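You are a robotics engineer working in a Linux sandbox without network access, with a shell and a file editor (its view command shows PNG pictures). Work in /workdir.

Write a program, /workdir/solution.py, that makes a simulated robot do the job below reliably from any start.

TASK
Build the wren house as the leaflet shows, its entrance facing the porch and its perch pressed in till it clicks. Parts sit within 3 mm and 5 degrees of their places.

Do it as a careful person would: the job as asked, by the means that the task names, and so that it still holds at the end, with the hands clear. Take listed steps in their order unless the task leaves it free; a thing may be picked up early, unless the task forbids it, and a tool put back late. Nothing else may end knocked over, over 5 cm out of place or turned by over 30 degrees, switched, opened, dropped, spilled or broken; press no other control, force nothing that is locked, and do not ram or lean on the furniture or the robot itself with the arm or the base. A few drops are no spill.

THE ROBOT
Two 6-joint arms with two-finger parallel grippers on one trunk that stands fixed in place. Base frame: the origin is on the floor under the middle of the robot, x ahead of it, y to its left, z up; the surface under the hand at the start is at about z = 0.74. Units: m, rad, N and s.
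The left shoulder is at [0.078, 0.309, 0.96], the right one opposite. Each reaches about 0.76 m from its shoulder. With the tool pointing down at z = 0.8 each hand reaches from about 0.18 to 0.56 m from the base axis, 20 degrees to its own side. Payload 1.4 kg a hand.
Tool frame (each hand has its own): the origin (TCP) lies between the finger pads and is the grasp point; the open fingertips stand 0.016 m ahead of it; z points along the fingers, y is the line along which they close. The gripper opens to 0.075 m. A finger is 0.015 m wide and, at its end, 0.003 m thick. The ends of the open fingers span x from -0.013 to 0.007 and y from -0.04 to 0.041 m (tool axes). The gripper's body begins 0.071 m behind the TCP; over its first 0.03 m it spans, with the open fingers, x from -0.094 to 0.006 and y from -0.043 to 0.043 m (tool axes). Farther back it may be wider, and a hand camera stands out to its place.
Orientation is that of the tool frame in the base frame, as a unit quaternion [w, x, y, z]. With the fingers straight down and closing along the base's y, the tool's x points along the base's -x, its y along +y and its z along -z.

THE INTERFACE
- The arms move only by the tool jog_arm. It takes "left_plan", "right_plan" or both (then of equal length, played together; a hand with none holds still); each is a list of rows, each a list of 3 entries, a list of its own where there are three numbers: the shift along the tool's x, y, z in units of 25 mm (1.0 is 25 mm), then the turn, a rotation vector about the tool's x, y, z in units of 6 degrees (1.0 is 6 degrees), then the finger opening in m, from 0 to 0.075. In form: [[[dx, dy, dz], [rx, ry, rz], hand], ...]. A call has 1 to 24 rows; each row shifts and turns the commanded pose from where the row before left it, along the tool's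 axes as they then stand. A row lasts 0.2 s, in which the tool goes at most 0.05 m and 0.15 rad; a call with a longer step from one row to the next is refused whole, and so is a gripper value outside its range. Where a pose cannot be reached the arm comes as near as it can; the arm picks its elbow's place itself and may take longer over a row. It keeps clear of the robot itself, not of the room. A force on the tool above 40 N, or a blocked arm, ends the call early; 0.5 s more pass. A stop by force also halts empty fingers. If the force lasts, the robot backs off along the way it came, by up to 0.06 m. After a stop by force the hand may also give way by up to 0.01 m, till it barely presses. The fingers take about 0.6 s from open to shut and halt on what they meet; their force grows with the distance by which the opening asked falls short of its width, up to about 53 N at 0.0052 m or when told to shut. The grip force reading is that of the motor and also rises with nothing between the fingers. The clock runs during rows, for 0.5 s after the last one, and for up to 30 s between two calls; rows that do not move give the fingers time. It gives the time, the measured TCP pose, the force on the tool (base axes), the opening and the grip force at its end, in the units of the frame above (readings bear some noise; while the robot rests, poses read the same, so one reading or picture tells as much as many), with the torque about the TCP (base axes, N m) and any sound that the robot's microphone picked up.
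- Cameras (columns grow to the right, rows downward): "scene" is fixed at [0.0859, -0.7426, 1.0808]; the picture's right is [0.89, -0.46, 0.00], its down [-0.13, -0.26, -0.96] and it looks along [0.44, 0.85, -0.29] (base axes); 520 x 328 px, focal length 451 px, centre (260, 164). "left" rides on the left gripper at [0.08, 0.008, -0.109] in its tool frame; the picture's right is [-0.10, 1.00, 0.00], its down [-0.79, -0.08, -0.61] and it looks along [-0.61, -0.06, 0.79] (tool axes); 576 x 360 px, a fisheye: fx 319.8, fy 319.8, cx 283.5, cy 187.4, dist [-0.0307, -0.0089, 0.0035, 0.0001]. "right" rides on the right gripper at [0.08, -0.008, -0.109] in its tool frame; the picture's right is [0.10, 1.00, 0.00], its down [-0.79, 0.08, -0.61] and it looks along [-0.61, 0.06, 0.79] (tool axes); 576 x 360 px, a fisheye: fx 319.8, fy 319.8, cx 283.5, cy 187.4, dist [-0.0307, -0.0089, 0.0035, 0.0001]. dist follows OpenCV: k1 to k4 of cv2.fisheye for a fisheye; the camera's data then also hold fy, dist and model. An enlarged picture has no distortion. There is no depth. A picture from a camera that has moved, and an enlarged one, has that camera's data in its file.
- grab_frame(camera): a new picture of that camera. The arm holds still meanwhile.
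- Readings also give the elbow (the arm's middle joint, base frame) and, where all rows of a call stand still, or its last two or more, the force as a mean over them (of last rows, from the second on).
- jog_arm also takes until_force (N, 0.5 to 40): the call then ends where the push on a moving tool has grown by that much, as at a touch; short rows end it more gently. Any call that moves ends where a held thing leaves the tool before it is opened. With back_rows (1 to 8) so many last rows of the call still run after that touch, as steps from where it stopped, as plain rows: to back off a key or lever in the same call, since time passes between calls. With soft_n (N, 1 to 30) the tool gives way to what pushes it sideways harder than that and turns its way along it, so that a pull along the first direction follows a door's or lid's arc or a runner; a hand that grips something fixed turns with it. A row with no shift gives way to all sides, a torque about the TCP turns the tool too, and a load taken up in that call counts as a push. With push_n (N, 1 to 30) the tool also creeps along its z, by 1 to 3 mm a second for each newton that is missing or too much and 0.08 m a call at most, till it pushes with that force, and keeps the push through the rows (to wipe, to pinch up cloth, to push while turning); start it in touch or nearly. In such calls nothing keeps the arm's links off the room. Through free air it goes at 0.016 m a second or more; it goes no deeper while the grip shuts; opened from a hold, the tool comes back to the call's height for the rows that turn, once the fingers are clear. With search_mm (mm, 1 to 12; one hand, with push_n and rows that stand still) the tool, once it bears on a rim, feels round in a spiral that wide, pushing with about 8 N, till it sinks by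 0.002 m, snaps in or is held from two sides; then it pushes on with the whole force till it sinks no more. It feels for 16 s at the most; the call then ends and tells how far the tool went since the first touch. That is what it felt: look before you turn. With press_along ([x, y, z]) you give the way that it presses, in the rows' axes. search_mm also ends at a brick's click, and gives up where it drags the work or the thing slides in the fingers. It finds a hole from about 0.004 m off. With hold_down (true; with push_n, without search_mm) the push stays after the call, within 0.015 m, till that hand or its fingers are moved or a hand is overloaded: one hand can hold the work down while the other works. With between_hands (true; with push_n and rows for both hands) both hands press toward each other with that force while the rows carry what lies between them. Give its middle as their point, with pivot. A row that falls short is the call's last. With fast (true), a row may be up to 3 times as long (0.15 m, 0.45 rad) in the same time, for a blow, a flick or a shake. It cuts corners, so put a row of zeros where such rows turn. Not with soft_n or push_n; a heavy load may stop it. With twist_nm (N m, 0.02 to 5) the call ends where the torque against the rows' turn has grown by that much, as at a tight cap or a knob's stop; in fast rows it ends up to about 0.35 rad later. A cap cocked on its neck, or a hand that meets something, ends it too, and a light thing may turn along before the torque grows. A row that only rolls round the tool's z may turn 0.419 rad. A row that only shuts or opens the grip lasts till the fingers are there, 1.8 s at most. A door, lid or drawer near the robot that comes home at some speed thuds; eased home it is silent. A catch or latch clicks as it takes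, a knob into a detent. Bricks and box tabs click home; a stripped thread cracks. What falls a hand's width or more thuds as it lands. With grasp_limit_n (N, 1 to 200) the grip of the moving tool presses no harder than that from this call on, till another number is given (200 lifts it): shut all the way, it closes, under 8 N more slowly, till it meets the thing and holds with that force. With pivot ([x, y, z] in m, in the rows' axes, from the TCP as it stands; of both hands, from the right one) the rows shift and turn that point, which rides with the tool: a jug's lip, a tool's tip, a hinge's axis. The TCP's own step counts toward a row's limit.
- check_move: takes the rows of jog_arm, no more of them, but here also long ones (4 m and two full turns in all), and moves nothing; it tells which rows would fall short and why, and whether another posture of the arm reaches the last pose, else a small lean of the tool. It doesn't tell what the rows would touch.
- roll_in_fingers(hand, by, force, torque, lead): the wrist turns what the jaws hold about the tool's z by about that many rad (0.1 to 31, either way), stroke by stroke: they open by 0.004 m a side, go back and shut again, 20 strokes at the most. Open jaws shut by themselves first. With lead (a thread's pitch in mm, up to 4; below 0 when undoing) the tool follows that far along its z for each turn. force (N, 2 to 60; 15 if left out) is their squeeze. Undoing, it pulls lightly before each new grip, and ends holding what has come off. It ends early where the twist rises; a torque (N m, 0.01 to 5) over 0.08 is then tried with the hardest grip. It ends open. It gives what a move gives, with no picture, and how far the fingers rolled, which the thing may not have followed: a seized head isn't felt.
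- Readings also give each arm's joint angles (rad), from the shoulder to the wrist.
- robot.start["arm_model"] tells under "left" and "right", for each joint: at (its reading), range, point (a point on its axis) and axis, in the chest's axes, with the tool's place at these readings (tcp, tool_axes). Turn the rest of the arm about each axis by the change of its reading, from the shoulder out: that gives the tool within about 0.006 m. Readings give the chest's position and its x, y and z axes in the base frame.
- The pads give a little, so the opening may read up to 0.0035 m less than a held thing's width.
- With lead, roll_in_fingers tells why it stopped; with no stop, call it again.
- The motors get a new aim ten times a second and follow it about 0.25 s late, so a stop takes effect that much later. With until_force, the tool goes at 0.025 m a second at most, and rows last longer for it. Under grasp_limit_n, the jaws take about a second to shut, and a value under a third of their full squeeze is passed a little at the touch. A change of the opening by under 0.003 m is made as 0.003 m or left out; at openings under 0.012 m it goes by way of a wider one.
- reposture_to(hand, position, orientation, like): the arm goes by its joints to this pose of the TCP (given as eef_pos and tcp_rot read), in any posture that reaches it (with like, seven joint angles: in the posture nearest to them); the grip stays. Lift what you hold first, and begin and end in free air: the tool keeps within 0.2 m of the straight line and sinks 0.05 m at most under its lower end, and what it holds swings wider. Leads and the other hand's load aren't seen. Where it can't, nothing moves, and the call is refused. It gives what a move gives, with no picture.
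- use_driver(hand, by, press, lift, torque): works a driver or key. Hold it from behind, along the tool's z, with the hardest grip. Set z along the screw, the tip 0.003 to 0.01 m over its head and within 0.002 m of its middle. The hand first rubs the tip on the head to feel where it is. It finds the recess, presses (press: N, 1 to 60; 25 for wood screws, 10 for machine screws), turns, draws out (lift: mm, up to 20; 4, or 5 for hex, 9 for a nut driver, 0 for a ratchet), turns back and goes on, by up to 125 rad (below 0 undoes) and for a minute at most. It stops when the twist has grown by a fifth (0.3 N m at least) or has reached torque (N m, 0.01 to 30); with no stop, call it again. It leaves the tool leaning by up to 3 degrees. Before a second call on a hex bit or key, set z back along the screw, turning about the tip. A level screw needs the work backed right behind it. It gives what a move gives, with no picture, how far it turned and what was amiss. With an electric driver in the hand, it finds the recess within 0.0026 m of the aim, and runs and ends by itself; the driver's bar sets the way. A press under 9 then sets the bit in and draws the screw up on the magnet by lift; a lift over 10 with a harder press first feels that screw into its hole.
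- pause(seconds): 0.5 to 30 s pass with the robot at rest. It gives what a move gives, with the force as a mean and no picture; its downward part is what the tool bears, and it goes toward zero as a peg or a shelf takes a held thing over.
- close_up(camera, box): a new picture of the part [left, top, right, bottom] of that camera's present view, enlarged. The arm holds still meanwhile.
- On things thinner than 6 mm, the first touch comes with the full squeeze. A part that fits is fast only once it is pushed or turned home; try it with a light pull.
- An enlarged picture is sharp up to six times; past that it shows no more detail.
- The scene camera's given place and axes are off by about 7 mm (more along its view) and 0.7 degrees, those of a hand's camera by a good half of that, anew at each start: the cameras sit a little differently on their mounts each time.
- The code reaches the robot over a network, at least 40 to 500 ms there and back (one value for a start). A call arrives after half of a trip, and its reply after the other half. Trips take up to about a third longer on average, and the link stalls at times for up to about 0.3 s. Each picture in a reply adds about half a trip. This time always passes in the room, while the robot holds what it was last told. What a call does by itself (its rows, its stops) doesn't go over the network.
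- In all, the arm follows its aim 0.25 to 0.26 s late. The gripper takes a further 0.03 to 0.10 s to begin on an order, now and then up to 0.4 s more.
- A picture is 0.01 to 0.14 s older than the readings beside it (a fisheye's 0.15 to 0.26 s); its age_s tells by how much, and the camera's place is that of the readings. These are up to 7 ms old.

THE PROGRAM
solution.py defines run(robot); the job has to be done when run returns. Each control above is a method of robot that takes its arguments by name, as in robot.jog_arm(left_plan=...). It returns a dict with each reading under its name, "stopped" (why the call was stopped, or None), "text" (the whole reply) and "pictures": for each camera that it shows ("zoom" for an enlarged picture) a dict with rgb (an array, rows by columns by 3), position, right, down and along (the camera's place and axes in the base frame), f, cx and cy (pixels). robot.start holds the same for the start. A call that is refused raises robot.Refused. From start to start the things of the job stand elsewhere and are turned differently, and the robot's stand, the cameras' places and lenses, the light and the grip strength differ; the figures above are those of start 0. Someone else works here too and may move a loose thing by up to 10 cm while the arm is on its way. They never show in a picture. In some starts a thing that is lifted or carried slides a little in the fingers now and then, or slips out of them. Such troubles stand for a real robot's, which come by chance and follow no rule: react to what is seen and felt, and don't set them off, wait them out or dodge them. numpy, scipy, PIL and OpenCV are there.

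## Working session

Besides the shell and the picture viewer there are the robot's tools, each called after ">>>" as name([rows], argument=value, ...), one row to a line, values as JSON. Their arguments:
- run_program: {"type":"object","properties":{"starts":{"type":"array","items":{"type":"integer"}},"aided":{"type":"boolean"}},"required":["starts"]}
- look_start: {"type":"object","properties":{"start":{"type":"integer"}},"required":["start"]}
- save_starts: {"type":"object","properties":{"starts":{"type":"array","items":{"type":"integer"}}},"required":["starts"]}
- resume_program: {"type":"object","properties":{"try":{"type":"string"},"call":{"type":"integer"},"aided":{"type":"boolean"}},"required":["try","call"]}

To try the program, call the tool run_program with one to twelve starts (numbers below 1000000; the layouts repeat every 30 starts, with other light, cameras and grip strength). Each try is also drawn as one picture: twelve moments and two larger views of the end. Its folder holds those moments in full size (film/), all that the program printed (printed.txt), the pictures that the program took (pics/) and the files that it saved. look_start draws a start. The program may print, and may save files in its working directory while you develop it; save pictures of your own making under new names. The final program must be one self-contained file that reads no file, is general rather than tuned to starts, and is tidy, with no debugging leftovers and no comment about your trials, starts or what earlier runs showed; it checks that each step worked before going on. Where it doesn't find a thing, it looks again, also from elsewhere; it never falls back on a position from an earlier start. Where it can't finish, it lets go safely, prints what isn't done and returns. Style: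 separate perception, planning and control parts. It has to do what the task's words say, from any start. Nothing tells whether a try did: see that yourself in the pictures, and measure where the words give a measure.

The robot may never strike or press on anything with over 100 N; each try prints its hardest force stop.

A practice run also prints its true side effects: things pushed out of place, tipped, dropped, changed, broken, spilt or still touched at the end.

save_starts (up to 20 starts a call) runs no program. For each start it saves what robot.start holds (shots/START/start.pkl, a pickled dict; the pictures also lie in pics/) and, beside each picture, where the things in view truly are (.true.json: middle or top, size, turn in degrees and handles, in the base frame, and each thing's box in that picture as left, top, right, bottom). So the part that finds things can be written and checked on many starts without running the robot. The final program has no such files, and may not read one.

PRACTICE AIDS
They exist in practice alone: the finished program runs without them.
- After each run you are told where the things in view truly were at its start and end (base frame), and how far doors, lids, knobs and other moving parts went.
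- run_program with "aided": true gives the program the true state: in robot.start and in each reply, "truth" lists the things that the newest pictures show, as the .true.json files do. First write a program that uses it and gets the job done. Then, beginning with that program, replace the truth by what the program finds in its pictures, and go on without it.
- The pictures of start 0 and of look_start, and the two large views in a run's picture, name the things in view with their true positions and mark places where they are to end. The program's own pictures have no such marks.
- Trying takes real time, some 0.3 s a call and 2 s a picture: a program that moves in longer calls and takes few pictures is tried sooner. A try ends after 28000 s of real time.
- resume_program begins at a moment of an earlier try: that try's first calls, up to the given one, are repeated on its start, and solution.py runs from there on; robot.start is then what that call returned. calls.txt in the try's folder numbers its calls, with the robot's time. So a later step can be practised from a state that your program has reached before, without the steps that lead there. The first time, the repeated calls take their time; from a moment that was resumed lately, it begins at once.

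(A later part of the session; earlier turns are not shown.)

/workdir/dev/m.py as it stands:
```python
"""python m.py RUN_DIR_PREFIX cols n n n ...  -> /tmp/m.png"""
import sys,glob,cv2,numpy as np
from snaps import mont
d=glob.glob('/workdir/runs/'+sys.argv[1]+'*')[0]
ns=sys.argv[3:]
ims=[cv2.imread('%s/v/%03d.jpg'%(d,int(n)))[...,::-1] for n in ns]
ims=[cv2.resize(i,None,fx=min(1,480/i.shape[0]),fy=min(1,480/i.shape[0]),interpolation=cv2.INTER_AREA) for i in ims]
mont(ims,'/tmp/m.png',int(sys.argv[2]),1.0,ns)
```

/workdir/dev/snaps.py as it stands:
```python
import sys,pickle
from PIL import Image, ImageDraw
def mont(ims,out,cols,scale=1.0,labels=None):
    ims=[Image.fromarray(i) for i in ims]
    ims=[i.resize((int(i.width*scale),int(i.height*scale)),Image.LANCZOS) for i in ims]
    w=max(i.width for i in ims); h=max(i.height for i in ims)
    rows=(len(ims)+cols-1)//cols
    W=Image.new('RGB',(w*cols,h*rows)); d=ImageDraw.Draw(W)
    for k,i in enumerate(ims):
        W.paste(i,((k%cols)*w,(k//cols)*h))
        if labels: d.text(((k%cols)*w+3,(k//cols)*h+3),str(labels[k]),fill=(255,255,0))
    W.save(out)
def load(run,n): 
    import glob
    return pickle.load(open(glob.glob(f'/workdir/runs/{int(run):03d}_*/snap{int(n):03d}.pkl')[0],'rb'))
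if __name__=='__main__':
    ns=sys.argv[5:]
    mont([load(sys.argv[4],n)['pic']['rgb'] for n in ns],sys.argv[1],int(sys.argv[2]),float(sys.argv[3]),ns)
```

```bash
cd /workdir; cat src/d_scene.py
```

```text
from c_vision import *
from e_reach import *

# ======================================================================================================================
# Perception: where the things and the hands truly are
# ======================================================================================================================


SLIPS = [shift(z=11 + slid) @ turn("y", turned) @ shift(z=-11) for slid in (0, 8) for turned in (-10, 10, -24, 24)]


class Thing:
    """A thing of the job. local is its pose in the frame of what it is on: None, another thing, or a hand's name.

    A missing thing is no longer at that pose, or has not been found yet; a fallen one may lie in any way.
    """

    def __init__(self, shape, on=None, local=None):
        self.shape, self.on, self.local, self.rows = shape, on, local, None
        self.missing, self.fallen = local is None, False

    @property
    def held(self):
        return self.on in HANDS


class Scene:
    """One Kalman filter for the errors of both arms' readings and for the poses of the things.

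    An arm's error has five parts: joint offsets, sag under the arm's weight, a small wander that is forgotten as
    the arm moves on, a shift of its base, and a twist of its tool.
    """

    OFFSET, SAG, WANDER, BASE, TOOL = slice(0, 6), slice(6, 12), slice(12, 18), slice(18, 21), slice(21, 27)
    USUAL_SAG = np.radians([0, 0.1, 0.15, 1.0, 1.0, 0])
    ARM_DOUBT = np.r_[np.radians([1.5, 1.5, 1.5, 2.5, 2.5, 2.5]), np.radians([0, 0.15, 0.2, 0.6, 0.6, 0]),
                      np.radians([0.06, 0.06, 0.08, 0.15, 0.15, 0.15]), np.array([2, 2, 4]) * MM,
                      np.array([1.5, 1.5, 1.5]) * MM, np.radians([0.4, 0.4, 0.4])]
    SIGHT_DOUBT = doubt(0.15, 0.08)
    SURPRISE = 40.0

    def __init__(self, arms, mounts, lenses):
        self.arms, self.mounts, self.lenses = arms, dict(mounts), lenses
        self.house, self.rack, self.tray, self.leaflet = (Thing(shape) for shape in (FLOOR, RACK, TRAY, LEAFLET))
        self.parts = [Thing(shape, self.rack, slot) for shape, slot in RACK_SLOTS]
        self.parts += [Thing(shape) for shape in (PANEL, PANEL, BEAM, PERCH)]
        self.things = [self.house, self.rack, self.tray, self.leaflet] + self.parts
        self.things += [Thing(BLOCK, self.tray, BLOCK_SPOT), Thing(BORDER, self.tray, SAME)]
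        size = len(self.ARM_DOUBT)
        self.arm_rows = {hand: np.arange(size) + k * size for k, hand in enumerate(HANDS)}
        for k, thing in enumerate(self.things):
            thing.rows = np.arange(6) + 2 * size + 6 * k
        self.covariance = np.diag(np.r_[self.ARM_DOUBT, self.ARM_DOUBT, np.ones(6 * len(self.things))] ** 2)
        self.errors = {hand: np.zeros(size) for hand in HANDS}
        for errors in self.errors.values():
            errors[self.SAG] = self.USUAL_SAG
        self.q, self.gap = {}, {}

    # ---- the arms

    def bias(self, hand, q):
        e = self.errors[hand]
        return e[self.OFFSET] + e[self.WANDER] + e[self.SAG] * self.arms[hand].sag(q)

    def tool(self, hand, q=None):
        """The true pose of a tool when its joints read q."""
        q, e = self.q[hand] if q is None else q, self.errors[hand]
        return pose(None, e[self.BASE]) @ self.arms[hand].forward(q + self.bias(hand, q)) @ twist(e[self.TOOL])

    def posture(self, hand, tools):
        e = self.errors[hand]
        return self.arms[hand].inverse(pose(None, -e[self.BASE]) @ tools @ inv(twist(e[self.TOOL])))

    def angles(self, hand, tools):
        """The readings at which a tool truly has these poses."""
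        true = self.posture(hand, tools)[0]
        return true - self.bias(hand, true - self.bias(hand, true))

    def margin(self, hand, tools):
        """About how many degrees these poses of a tool leave to the ends of its arm's joints."""
        arm, (true, bend) = self.arms[hand], self.posture(hand, tools)
        read = true - self.bias(hand, Kinematics.WORKING)
        return np.degrees(np.min([arm.margin(read), arm.margin(true) + 0.03, bend], axis=0))

    def arm_moved(self, hand, q):
        if hand in self.q:
            kept = np.exp(-np.linalg.norm(q - self.q[hand]) / 0.4)
            rows = self.arm_rows[hand][self.WANDER]
            self.errors[hand][self.WANDER] *= kept
            self.covariance[rows] *= kept
            self.covariance[:, rows] *= kept
            self.covariance[rows, rows] += (1 - kept ** 2) * self.ARM_DOUBT[self.WANDER] ** 2
        self.q[hand] = q

    def _tool_slopes(self, hand):
        """How the twist of a tool changes with each of its arm's errors."""
        q, arm = self.q[hand], self.arms[hand]
        true = q + self.bias(hand, q)
        T = arm.forward(true)
        joints = np.array([twist_of(D) for D in inv(T) @ arm.forward(true + 1e-6 * np.eye(6))]).T / 1e-6
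        return np.c_[joints, joints * arm.sag(q), joints, np.r_[T[:3, :3].T, np.zeros((3, 3))], np.eye(6)]

    def place_views(self, views):
        for view in views:
            view.tool = self.tool(view.hand, view.q)
            view.camera = view.tool @ self.mounts[view.hand]

    def find_fingers(self, view):
        """Measures how a camera sits on its hand from a picture of the open fingers; tells whether that worked."""
        group, given = [(view.fingers, SAME)], inv(self.mounts[view.hand])
        view.camera, view.tool = SAME, None
        fit = Fit([view], group, align_by_colour(view, group, given, 5.5), doubt(8, 0.4), reach=24, prior=given)
        if fit.share > 0.75:
            self.mounts[view.hand] = inv(fit.pose)
        return fit.share > 0.75

    # ---- the things

    def where(self, thing):
        if thing.on is None or thing.local is None:
            return thing.local
        frame = self.tool(thing.on) if thing.held else self.where(thing.on)
        return None if frame is None else frame @ thing.local

    @property
    def site(self):
        """The pose of the house's floor."""
        return self.where(self.house)

    def load(self, hand):
        return next((thing for thing in self.things if thing.on == hand), None)

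    def root(self, thing):
        return thing.on if isinstance(thing.on, Thing) else thing

    def group(self, thing):
        return [(thing.shape, SAME)] + [(other.shape, other.local) for other in self.things if other.on is thing]

    def bodies(self, *but):
        """(shape, pose) of all things whose place is known, but for these and what is on them."""
        found = [(thing.shape, self.where(thing)) for thing in self.things
                 if not any(other is thing or other is thing.on for other in but if other is not None)]
        return [(shape, T) for shape, T in found if T is not None]

    def put(self, thing, on, T, covariance):
        """Gives a thing a new pose T in the base frame and forgets how it was tied to other estimates."""
        thing.on, thing.local, thing.missing = on, SAME, False
        thing.local = inv(self.where(thing)) @ T
        self.covariance[thing.rows] = 0
        self.covariance[:, thing.rows] = 0
        self.covariance[np.ix_(thing.rows, thing.rows)] = covariance

    def attach(self, part, place):
        part.on, part.local = self.house, place

    def lose(self, thing):
        if thing.local is not None:
            self.put(thing, None, self.where(thing), doubt(50, 30))
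        thing.missing = True

    def drop(self, thing):
        """A thing has fallen out of a hand; till it is found it is taken to lie straight below."""
        T = self.where(thing)
        fall = apply(T, thing.shape.skin)[:, 2].min() - self.support(T[:3, 3]) * MM
        self.put(thing, None, pose(None, (0, 0, -max(fall, 0))) @ T, doubt(50, 30))
        thing.missing = thing.fallen = True

    def grasped(self, thing, grip):
        """The pose that a thing takes in a tool's frame as the fingers shut on it from about a grip's entry."""
        off = twist_of(inv(self.tool(grip.hand)) @ self.where(thing) @ grip.entry) * [1, 0, 1, 0, 1, 0]
        return twist(off) @ inv(grip.tool)

    def hold(self, thing, hand, local):
        self.put(thing, hand, self.tool(hand) @ local, np.zeros((6, 6)))
        self.loosen_load(hand, 1.2, 0.7)

    def loosen_house(self, mm):
        """Allows for the house's having been pushed by about so many mm."""
        self.covariance[np.ix_(self.house.rows, self.house.rows)] += doubt((mm, mm, 0), (0, 0, mm / 2))

    def loosen_load(self, hand, mm, across=0.1):
        """Allows for a load's having slid and turned between the pads by about so many mm, and a little across them."""
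        load = self.load(hand)
        C = carry_over(load.local)
        self.covariance[np.ix_(load.rows, load.rows)] += C @ doubt((mm, across, mm), (across, 1.7 * mm, across)) @ C.T

    def _sight_slopes(self, hand, thing):
        """How a thing's twist, as a hand's camera sees it, changes with each number in the filter."""
        H = np.zeros((6, len(self.covariance)))
        H[:, thing.rows] = np.eye(6)
        T = self.where(thing)
        for arm, sign in ((hand, -1), (thing.on, 1)):
            if arm in HANDS:
                H[:, self.arm_rows[arm]] += sign * carry_over(inv(self.tool(arm)) @ T) @ self._tool_slopes(arm)
        return H

    def sight_doubt(self, hand, thing):
        H = self._sight_slopes(hand, thing)
        return H @ self.covariance @ H.T + self.SIGHT_DOUBT

    def _weigh(self, hand, thing, fit):
        """The twist from a thing's expected pose to its likeliest one after a fit, and how surprising that is."""
        stiffness = np.linalg.inv(self.sight_doubt(hand, thing))
        seen = twist_of(inv(self.where(thing)) @ fit.pose)
        x = np.linalg.solve(stiffness + fit.information, fit.information @ seen + fit.pull)
        return x, x @ stiffness @ x + (x - seen) @ fit.information @ (x - seen) - 2 * fit.pull @ (x - seen)

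    def _update(self, hand, thing, fit):
        H, stiffness = self._sight_slopes(hand, thing), np.linalg.inv(self.sight_doubt(hand, thing))
        gain = self.covariance @ H.T @ stiffness
        change = gain @ self._weigh(hand, thing, fit)[0]
        self.covariance -= gain @ (np.linalg.inv(stiffness) - np.linalg.inv(stiffness + fit.information)) @ gain.T
        self.covariance = (self.covariance + self.covariance.T) / 2
        for arm in HANDS:
            self.errors[arm] += change[self.arm_rows[arm]]
        for other in self.things:
            if other.local is not None and self.root(other) is other:
                other.local = other.local @ twist(change[other.rows])

    def _accept(self, hand, thing, fit):
        """Takes a fit into the filter: as the thing where it was, else as lying elsewhere, else as at any angle."""
        if not thing.missing and self._weigh(hand, thing, fit)[1] < self.SURPRISE:
            return self._update(hand, thing, fit)
        T = None if thing.held else self.resting_pose(thing, fit.pose)
        if T is not None:
            self.put(thing, None, T, level_doubt(T, (30, 30, 0.3), (0.15, 0.15, 15)))
        if T is None or self._weigh(hand, thing, fit)[1] > self.SURPRISE:
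            self.put(thing, thing.on, fit.pose, doubt(10, 6))
        self._update(hand, thing, fit)

    def support(self, point):
        """The height in mm of what lies under a point: the house's floor, the tray, the rack or the bench."""
        for thing in (self.house, self.tray, self.rack):
            if thing.local is not None and not thing.held:
                local = apply(inv(thing.local), np.r_[point[:2], thing.local[2, 3]])
                tops = [corners[:, 2].max() for corners in thing.shape.corners
                        if ((local > corners.min(0)) & (local < corners.max(0)))[:2].all()]
                if tops:
                    return BENCH + (RESTS[thing.shape][0][2, 3] + max(tops)) / MM
        return TRAY_TOP if self.tray.local is None else BENCH

    def loose(self, shape):
        return [part for part in self.parts if part.shape is shape and part.on is not self.house]

    def free_places(self, shape):
        taken = [part.local[:3, 3] for part in self.parts if part.on is self.house and part.shape is shape]
        return [place for place in PLACES[shape] if not any(np.allclose(place[:3, 3], spot) for spot in taken)]

    def sockets(self, thing):
        """The poses in which a part could sit in the rack, in its block or in the house."""
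        if thing not in self.parts:
            return []
        filled = [part.local for part in self.parts if part.on is self.rack]
        sockets = [(self.house, place) for place in self.free_places(thing.shape)]
        sockets += [(self.rack, slot) for shape, slot in RACK_SLOTS
                    if shape is thing.shape and not any(slot is T for T in filled)]
        sockets += [(self.tray, BLOCK_SPOT @ IN_BLOCK)] * (thing.shape is PERCH)
        return [self.where(base) @ T for base, T in sockets if not base.missing]

    def resting_pose(self, thing, T):
        """The pose near T in which a thing would sit in a socket or lie squarely on what is under it; or None."""
        for socket in self.sockets(thing):
            if max(apart(socket, T)) < 5:
                return socket
        for rest in RESTS[thing.shape]:
            up = T[:3, :3] @ rest[2, :3]
            if thing.shape is PERCH:
                up = np.cross(T[:3, 0], np.cross((0, 0, 1), T[:3, 0]))
            if up[2] > np.cos(np.radians(10)):
                height = self.support(apply(T, thing.shape.middle)) if thing in self.parts else BENCH
                return pose(rot(np.cross(up, [0, 0, 1])) @ T[:3, :3], np.r_[T[:2, 3], rest[2, 3] + height * MM])
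        return None

    def _fit(self, views, thing, guess, covariance):
        lever = thing.shape.radius * np.sqrt(np.trace(covariance[3:, 3:]))
        distance = np.linalg.norm(apply(guess, thing.shape.middle) - views[0].camera[:3, 3])
        reach = np.clip(2 * np.sqrt(np.trace(covariance[:3, :3]) + lever ** 2) * views[0].f[0] / distance, 7, 24)
        return Fit(views, self.group(thing), guess, covariance, self.blinds(views[0].hand, thing), reach)

    def blinds(self, hand, thing):
        """The bodies that may hide a thing from a hand's camera, but for that hand itself."""
        other = OTHER[hand]
        _, joints, axes = self.arms[other].links(self.q[other] + self.bias(other, self.q[other]))
        tool, fingers = self.tool(other), hand_shape(round(self.gap[other], 3))
        return self.bodies(thing) + [(fingers, tool), (WRIST, tool), (FOREARM, pose(axes[1], joints[2]))]

    def promise(self, hand, tool, part):
        """The information on a part's pose against the house that a hand's camera would give from a tool pose."""
        lens = self.lenses[hand]
        lens.tool, lens.camera, lens.fingers = tool, tool @ self.mounts[hand], hand_shape(round(self.gap[hand], 3))
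        outlines = (Outline(lens, self.group(thing), self.where(thing), self.blinds(hand, thing))
                    for thing in (part, self.house))
        of_part, of_house = (np.linalg.inv(outline.promise() + np.linalg.inv(doubt(20, 20))) for outline in outlines)
        C = carry_over(inv(self.site) @ self.where(part))
        return np.linalg.inv(of_part + C @ of_house @ C.T + self.SIGHT_DOUBT)

    def _begin(self, views):
        self.arm_moved(views[0].hand, views[0].q)
        self.place_views(views)

    def _best_twin(self, views, thing, fit, lead):
        """A fit, or that of one of its twin poses if it has more detail by that lead."""
        twins = [self._fit(views, thing, T, level_doubt(T, 4, (2, 2, 3))) for T in twin_poses(thing, fit.pose)]
        return max([fit] + twins, key=lambda other: other.detail + lead * (other is fit))

    def sight(self, views, thing, lead=None):
        """Measures a thing near where it is expected, in views from one camera pose. Gives the fit, or None.

        With a lead its twin poses are tried too. A held board that is seen edge-on would fit in many poses, so such a
        view may only refine the expected one.
        """
        thing = self.root(thing)
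        if thing.missing:
            return None
        self._begin(views)
        hand, expected = views[0].hand, self.where(thing)
        slack = doubt(1.5, 1) if thing.held else level_doubt(expected, (2, 2, 0.3), (0.2, 0.2, 1.5))
        covariance = self.sight_doubt(hand, thing) + slack
        eye = unit(apply(inv(expected), views[0].camera[:3, 3]) - thing.shape.middle)
        edge_on = thing.held and thing.shape in BOARDS and abs(eye[1]) < 0.15
        fit = self._fit(views, thing, expected, covariance)
        if fit.share < 0.75 and not edge_on:
            guesses = [align_by_colour(views[0], self.group(thing), expected, 12, self.blinds(hand, thing))]
            guesses += [self.tool(thing.on) @ slip @ thing.local for slip in SLIPS if thing.held and fit.share < 0.6]
            other = best_fit(self._fit(views, thing, guess, covariance + doubt(3, 3)) for guess in guesses)
            fit = best_fit([fit, other]) if other.share > fit.share + 0.1 else fit
        if lead is not None:
            fit = self._best_twin(views, thing, fit, lead)
        vague = np.trace(covariance[:3, :3]) > (6 * MM) ** 2 and not thing.held
        oddness = 1 if vague else np.clip(self._weigh(hand, thing, fit)[1] / 15 - 1, 0, 1)
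        if fit.share < 0.45 + oddness * (0.15 if fit.count > 150 else 0.3) or fit.count < 25 + 20 * oddness:
            return None
        if edge_on and (oddness > 0 or apart(expected, fit.pose)[0] > 6):
            return None
        self._accept(hand, thing, fit)
        return fit

    def lookalikes(self, thing):
        """The bodies that could be taken for a thing by their colour; the leaflet shows all of the colours."""
        colours = ("wood", "orange") if thing.shape is PERCH else (self.anchor(thing)[0].main_colour,)
        return [(shape, T) for shape, T in self.bodies(thing) if shape.main_colour in colours or shape is LEAFLET]

    def anchor(self, thing):
        """The (shape, pose) in a thing's group by which it is searched for."""
        return self.group(thing)[-1 if thing is self.rack else 0]

    def _lying(self, view, thing, rests, tilt):
        """The best good fit of a thing anywhere in a view, lying in one of these ways or tilted by about so many
        degrees from it; or None."""
        group, known, (anchor, S) = self.group(thing), self.lookalikes(thing), self.anchor(thing)
        if thing.fallen and anchor not in (WALL, PERCH):
            known = [body for body in known if body[0] is not LEAFLET]
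        step, rated, masked = anchor.radius / 10, [], view.covered(known)
        for rest in rests:
            rest = shift(z=BENCH if thing in (self.house, self.rack) else TRAY_TOP - 3) @ rest
            middle = apply(rest @ S, anchor.middle)
            spots = coloured_spots(view, anchor.main_colour, middle[2], step, masked)
            if anchor is PERCH:
                haunts = [near.local[:2, 3] for near in (thing, self.tray) if near.local is not None]
                spots = spots[cdist(spots, haunts).min(1) < 0.25]
            if len(spots) > 12:
                symmetric = thing.shape in (FLOOR, PANEL, BEAM) and abs(rest[2, 2]) > 0.99
                headings = np.arange(0, 180 if symmetric else 360, 12)
                rated += rate_poses([view], group, pose(None, -middle * [1, 1, 0]) @ rest, spots, headings, step,
                                    [body for body in known if body[0] is not BORDER])
        mm, degrees = (1.5 * step / MM, 1.5 * step / MM, 4 + tilt), (tilt, tilt, 8)
        fits = [self._fit([view], thing, T, level_doubt(T, mm, degrees))
                for T in likeliest(rated, step, min((6 if anchor is PERCH else 3) * len(rests), 14))]
        fit = best_fit(fit for fit in fits if view.filling(anchor, fit.pose @ S, masked) > 0.35)
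        if fit is None or fit.share < 0.4:
            return None
        fit = self._best_twin([view], thing, fit, 0)
        contour = (~Outline(view, group, fit.pose, whole=True).crease).sum()
        if fit.share < 0.65 or fit.count < 0.45 * contour:
            return None
        return self._ring_side(view, thing, fit) if thing.shape is ENTRANCE else fit

    def _ring_side(self, view, gable, fit):
        """Of a fit of the entrance gable and its half turn, the one with the brass ring on the right face; None if the
        view does not show that."""
        eye = unit(apply(inv(fit.pose), view.camera[:3, 3]) - RING)
        spoke = np.array([17.5, 6 * np.sign(eye[1]), 0]) * MM
        ring = apply(fit.pose, RING + spin(1, np.arange(24) * np.pi / 12) @ spoke)
        ring = ring[view.shows(ring, self.blinds(view.hand, gable))]
        if abs(eye[1]) < 0.3 or len(ring) < 8:
            return None
        bare = sample(view.likeness("red"), view.project(apply(inv(view.camera), ring))[None]).mean() > 0.4
        return fit if bare == (eye[1] > 0) else self._fit([view], gable, fit.pose @ HALF_TURN[1], doubt(2, 1.5))

    def _seated(self, view, thing, socket):
        """The fit of a part in one of its sockets, if that is a good one; else None.

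        The perch is hard to tell from its block, but the block shows a dark hole without it.
        """
        fit = self._fit([view], thing, socket, doubt(2, 1.5))
        if thing.shape is not PERCH or socket[2, 0] > -0.9:
            return fit if fit.share > 0.75 and fit.count > 40 else None
        top = apply(socket, np.mgrid[0:1, -12:13:3, -12:13:3].reshape(3, -1).T * MM)
        light = sample(view.rgb, view.project(apply(inv(view.camera), top))[None])[0].max(1)
        plugged = view.shows(top, self.bodies(thing)).all() and light.min() > 0.4 * np.median(light)
        return fit if plugged and fit.share > 0.5 else None

    def search(self, views, thing, sockets=()):
        """Looks for a thing in each of the views: in these sockets, then all over. Gives the best fit, or None."""
        self.place_views(views)
        ways = [(RESTS[thing.shape], 2), (leanings(thing.shape), 12)] if thing.fallen else [(RESTS[thing.shape][:1], 2)]
        fit = (best_fit(self._seated(view, thing, socket) for view in views for socket in sockets)
               or best_fit(self._lying(view, thing, *way) for view in views for way in ways))
        if fit is not None:
            self._begin([fit.outlines[0].view])
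            self._accept(fit.outlines[0].view.hand, thing, fit)
        return fit

    def search_wide(self, views, thing, middle, spread, headings, step):
        """Looks for the tray or the leaflet round a spot, in views from several poses that each show a part of it."""
        self.place_views(views)
        spots, others = middle + np.mgrid[-spread:spread:step, -spread:spread:step].reshape(2, -1).T, self.bodies(thing)
        rated = rate_poses(views, [(thing.shape, SAME)], shift(z=BENCH) @ RESTS[thing.shape][0], spots,
                           range(*headings, 6), step, others)
        fits = [Fit(views, self.group(thing), G, level_doubt(G, (15, 15, 1), (0.3, 0.3, 5)), others, reach=24)
                for T in likeliest(rated, step, 3) for G in [T] + twin_poses(thing, T)]
        fit = max(fits, key=lambda f: f.count, default=None)
        if fit is None or fit.share < 0.3 or fit.count < 30:
            return None
        self.put(thing, None, fit.pose, level_doubt(fit.pose, (3, 3, 0.5), (0.2, 0.2, 1)))
        return fit

    def take_stock(self, views):
        """Finds all the things in views from several poses: first those that show how the arms err."""
        present, roof = dict(self.q), [part for part in self.parts if part.shape in (PANEL, BEAM)]
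        left, right = ([view for view in views if view.hand == hand] for hand in HANDS)

        def measure(thing, first):
            fit = self.search(first, thing) if thing.missing else None
            for view in first + [view for view in views if view not in first]:
                if fit is None or view is not fit.outlines[0].view:
                    self.sight([view], thing)

        measure(self.house, right + left)
        measure(self.rack, left)
        for part in roof:
            measure(part, right)
        spots = [part.local[:2, 3] for part in roof if not part.missing]
        if spots and self.tray.missing:
            self.search_wide(right, self.tray, np.mean(spots, axis=0), 0.12, (0, 180), 0.012)
        if self.leaflet.missing:
            self.search_wide(views, self.leaflet, np.array([0.66, 0.05]), 0.26, (-120, -59), 0.02)
        if not self.tray.missing:
            measure(self.tray, right)
            perch = self.parts[-1]
            if perch.missing:
                self.search(right, perch, self.sockets(perch)[-1:])
        for hand, q in present.items():
            self.arm_moved(hand, q)


def best_fit(fits):
    return max((fit for fit in fits if fit is not None), key=lambda fit: fit.merit, default=None)


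def level_doubt(T, mm, degrees):
    """doubt, with the figures given along the base's axes, for a thing at T."""
    turned = np.kron(np.eye(2), T[:3, :3].T)
    return turned @ doubt(mm, degrees) @ turned.T


def twin_poses(thing, T):
    """The poses in which a thing looks much, but not quite, as at T. Only one that has fallen can be upside down."""
    shape = thing.shape
    if shape is WALL:
        middle, turns = shift(z=45), [turn("y", a) for a in (90, 180, 270)]
    elif shape is PANEL:
        middle, turns = shift(z=4), [turn(axis, 180) for axis in ("zxy" if thing.fallen else "z")]
    else:
        angles = {FLOOR: (90, 180, 270), PERCH: (180,), TRAY: (180,)}.get(shape, ()) * int(abs(T[2, 0]) < 0.9)
        middle, turns = pose(None, shape.middle), [turn("z", a) for a in angles]
    return [T @ middle @ R @ inv(middle) for R in turns]
```

```bash
cd /workdir/dev; python m.py 049_start310 3 79 80 81 82 83 84 85 86 87 88 116 117
```

```text
(no output)
```

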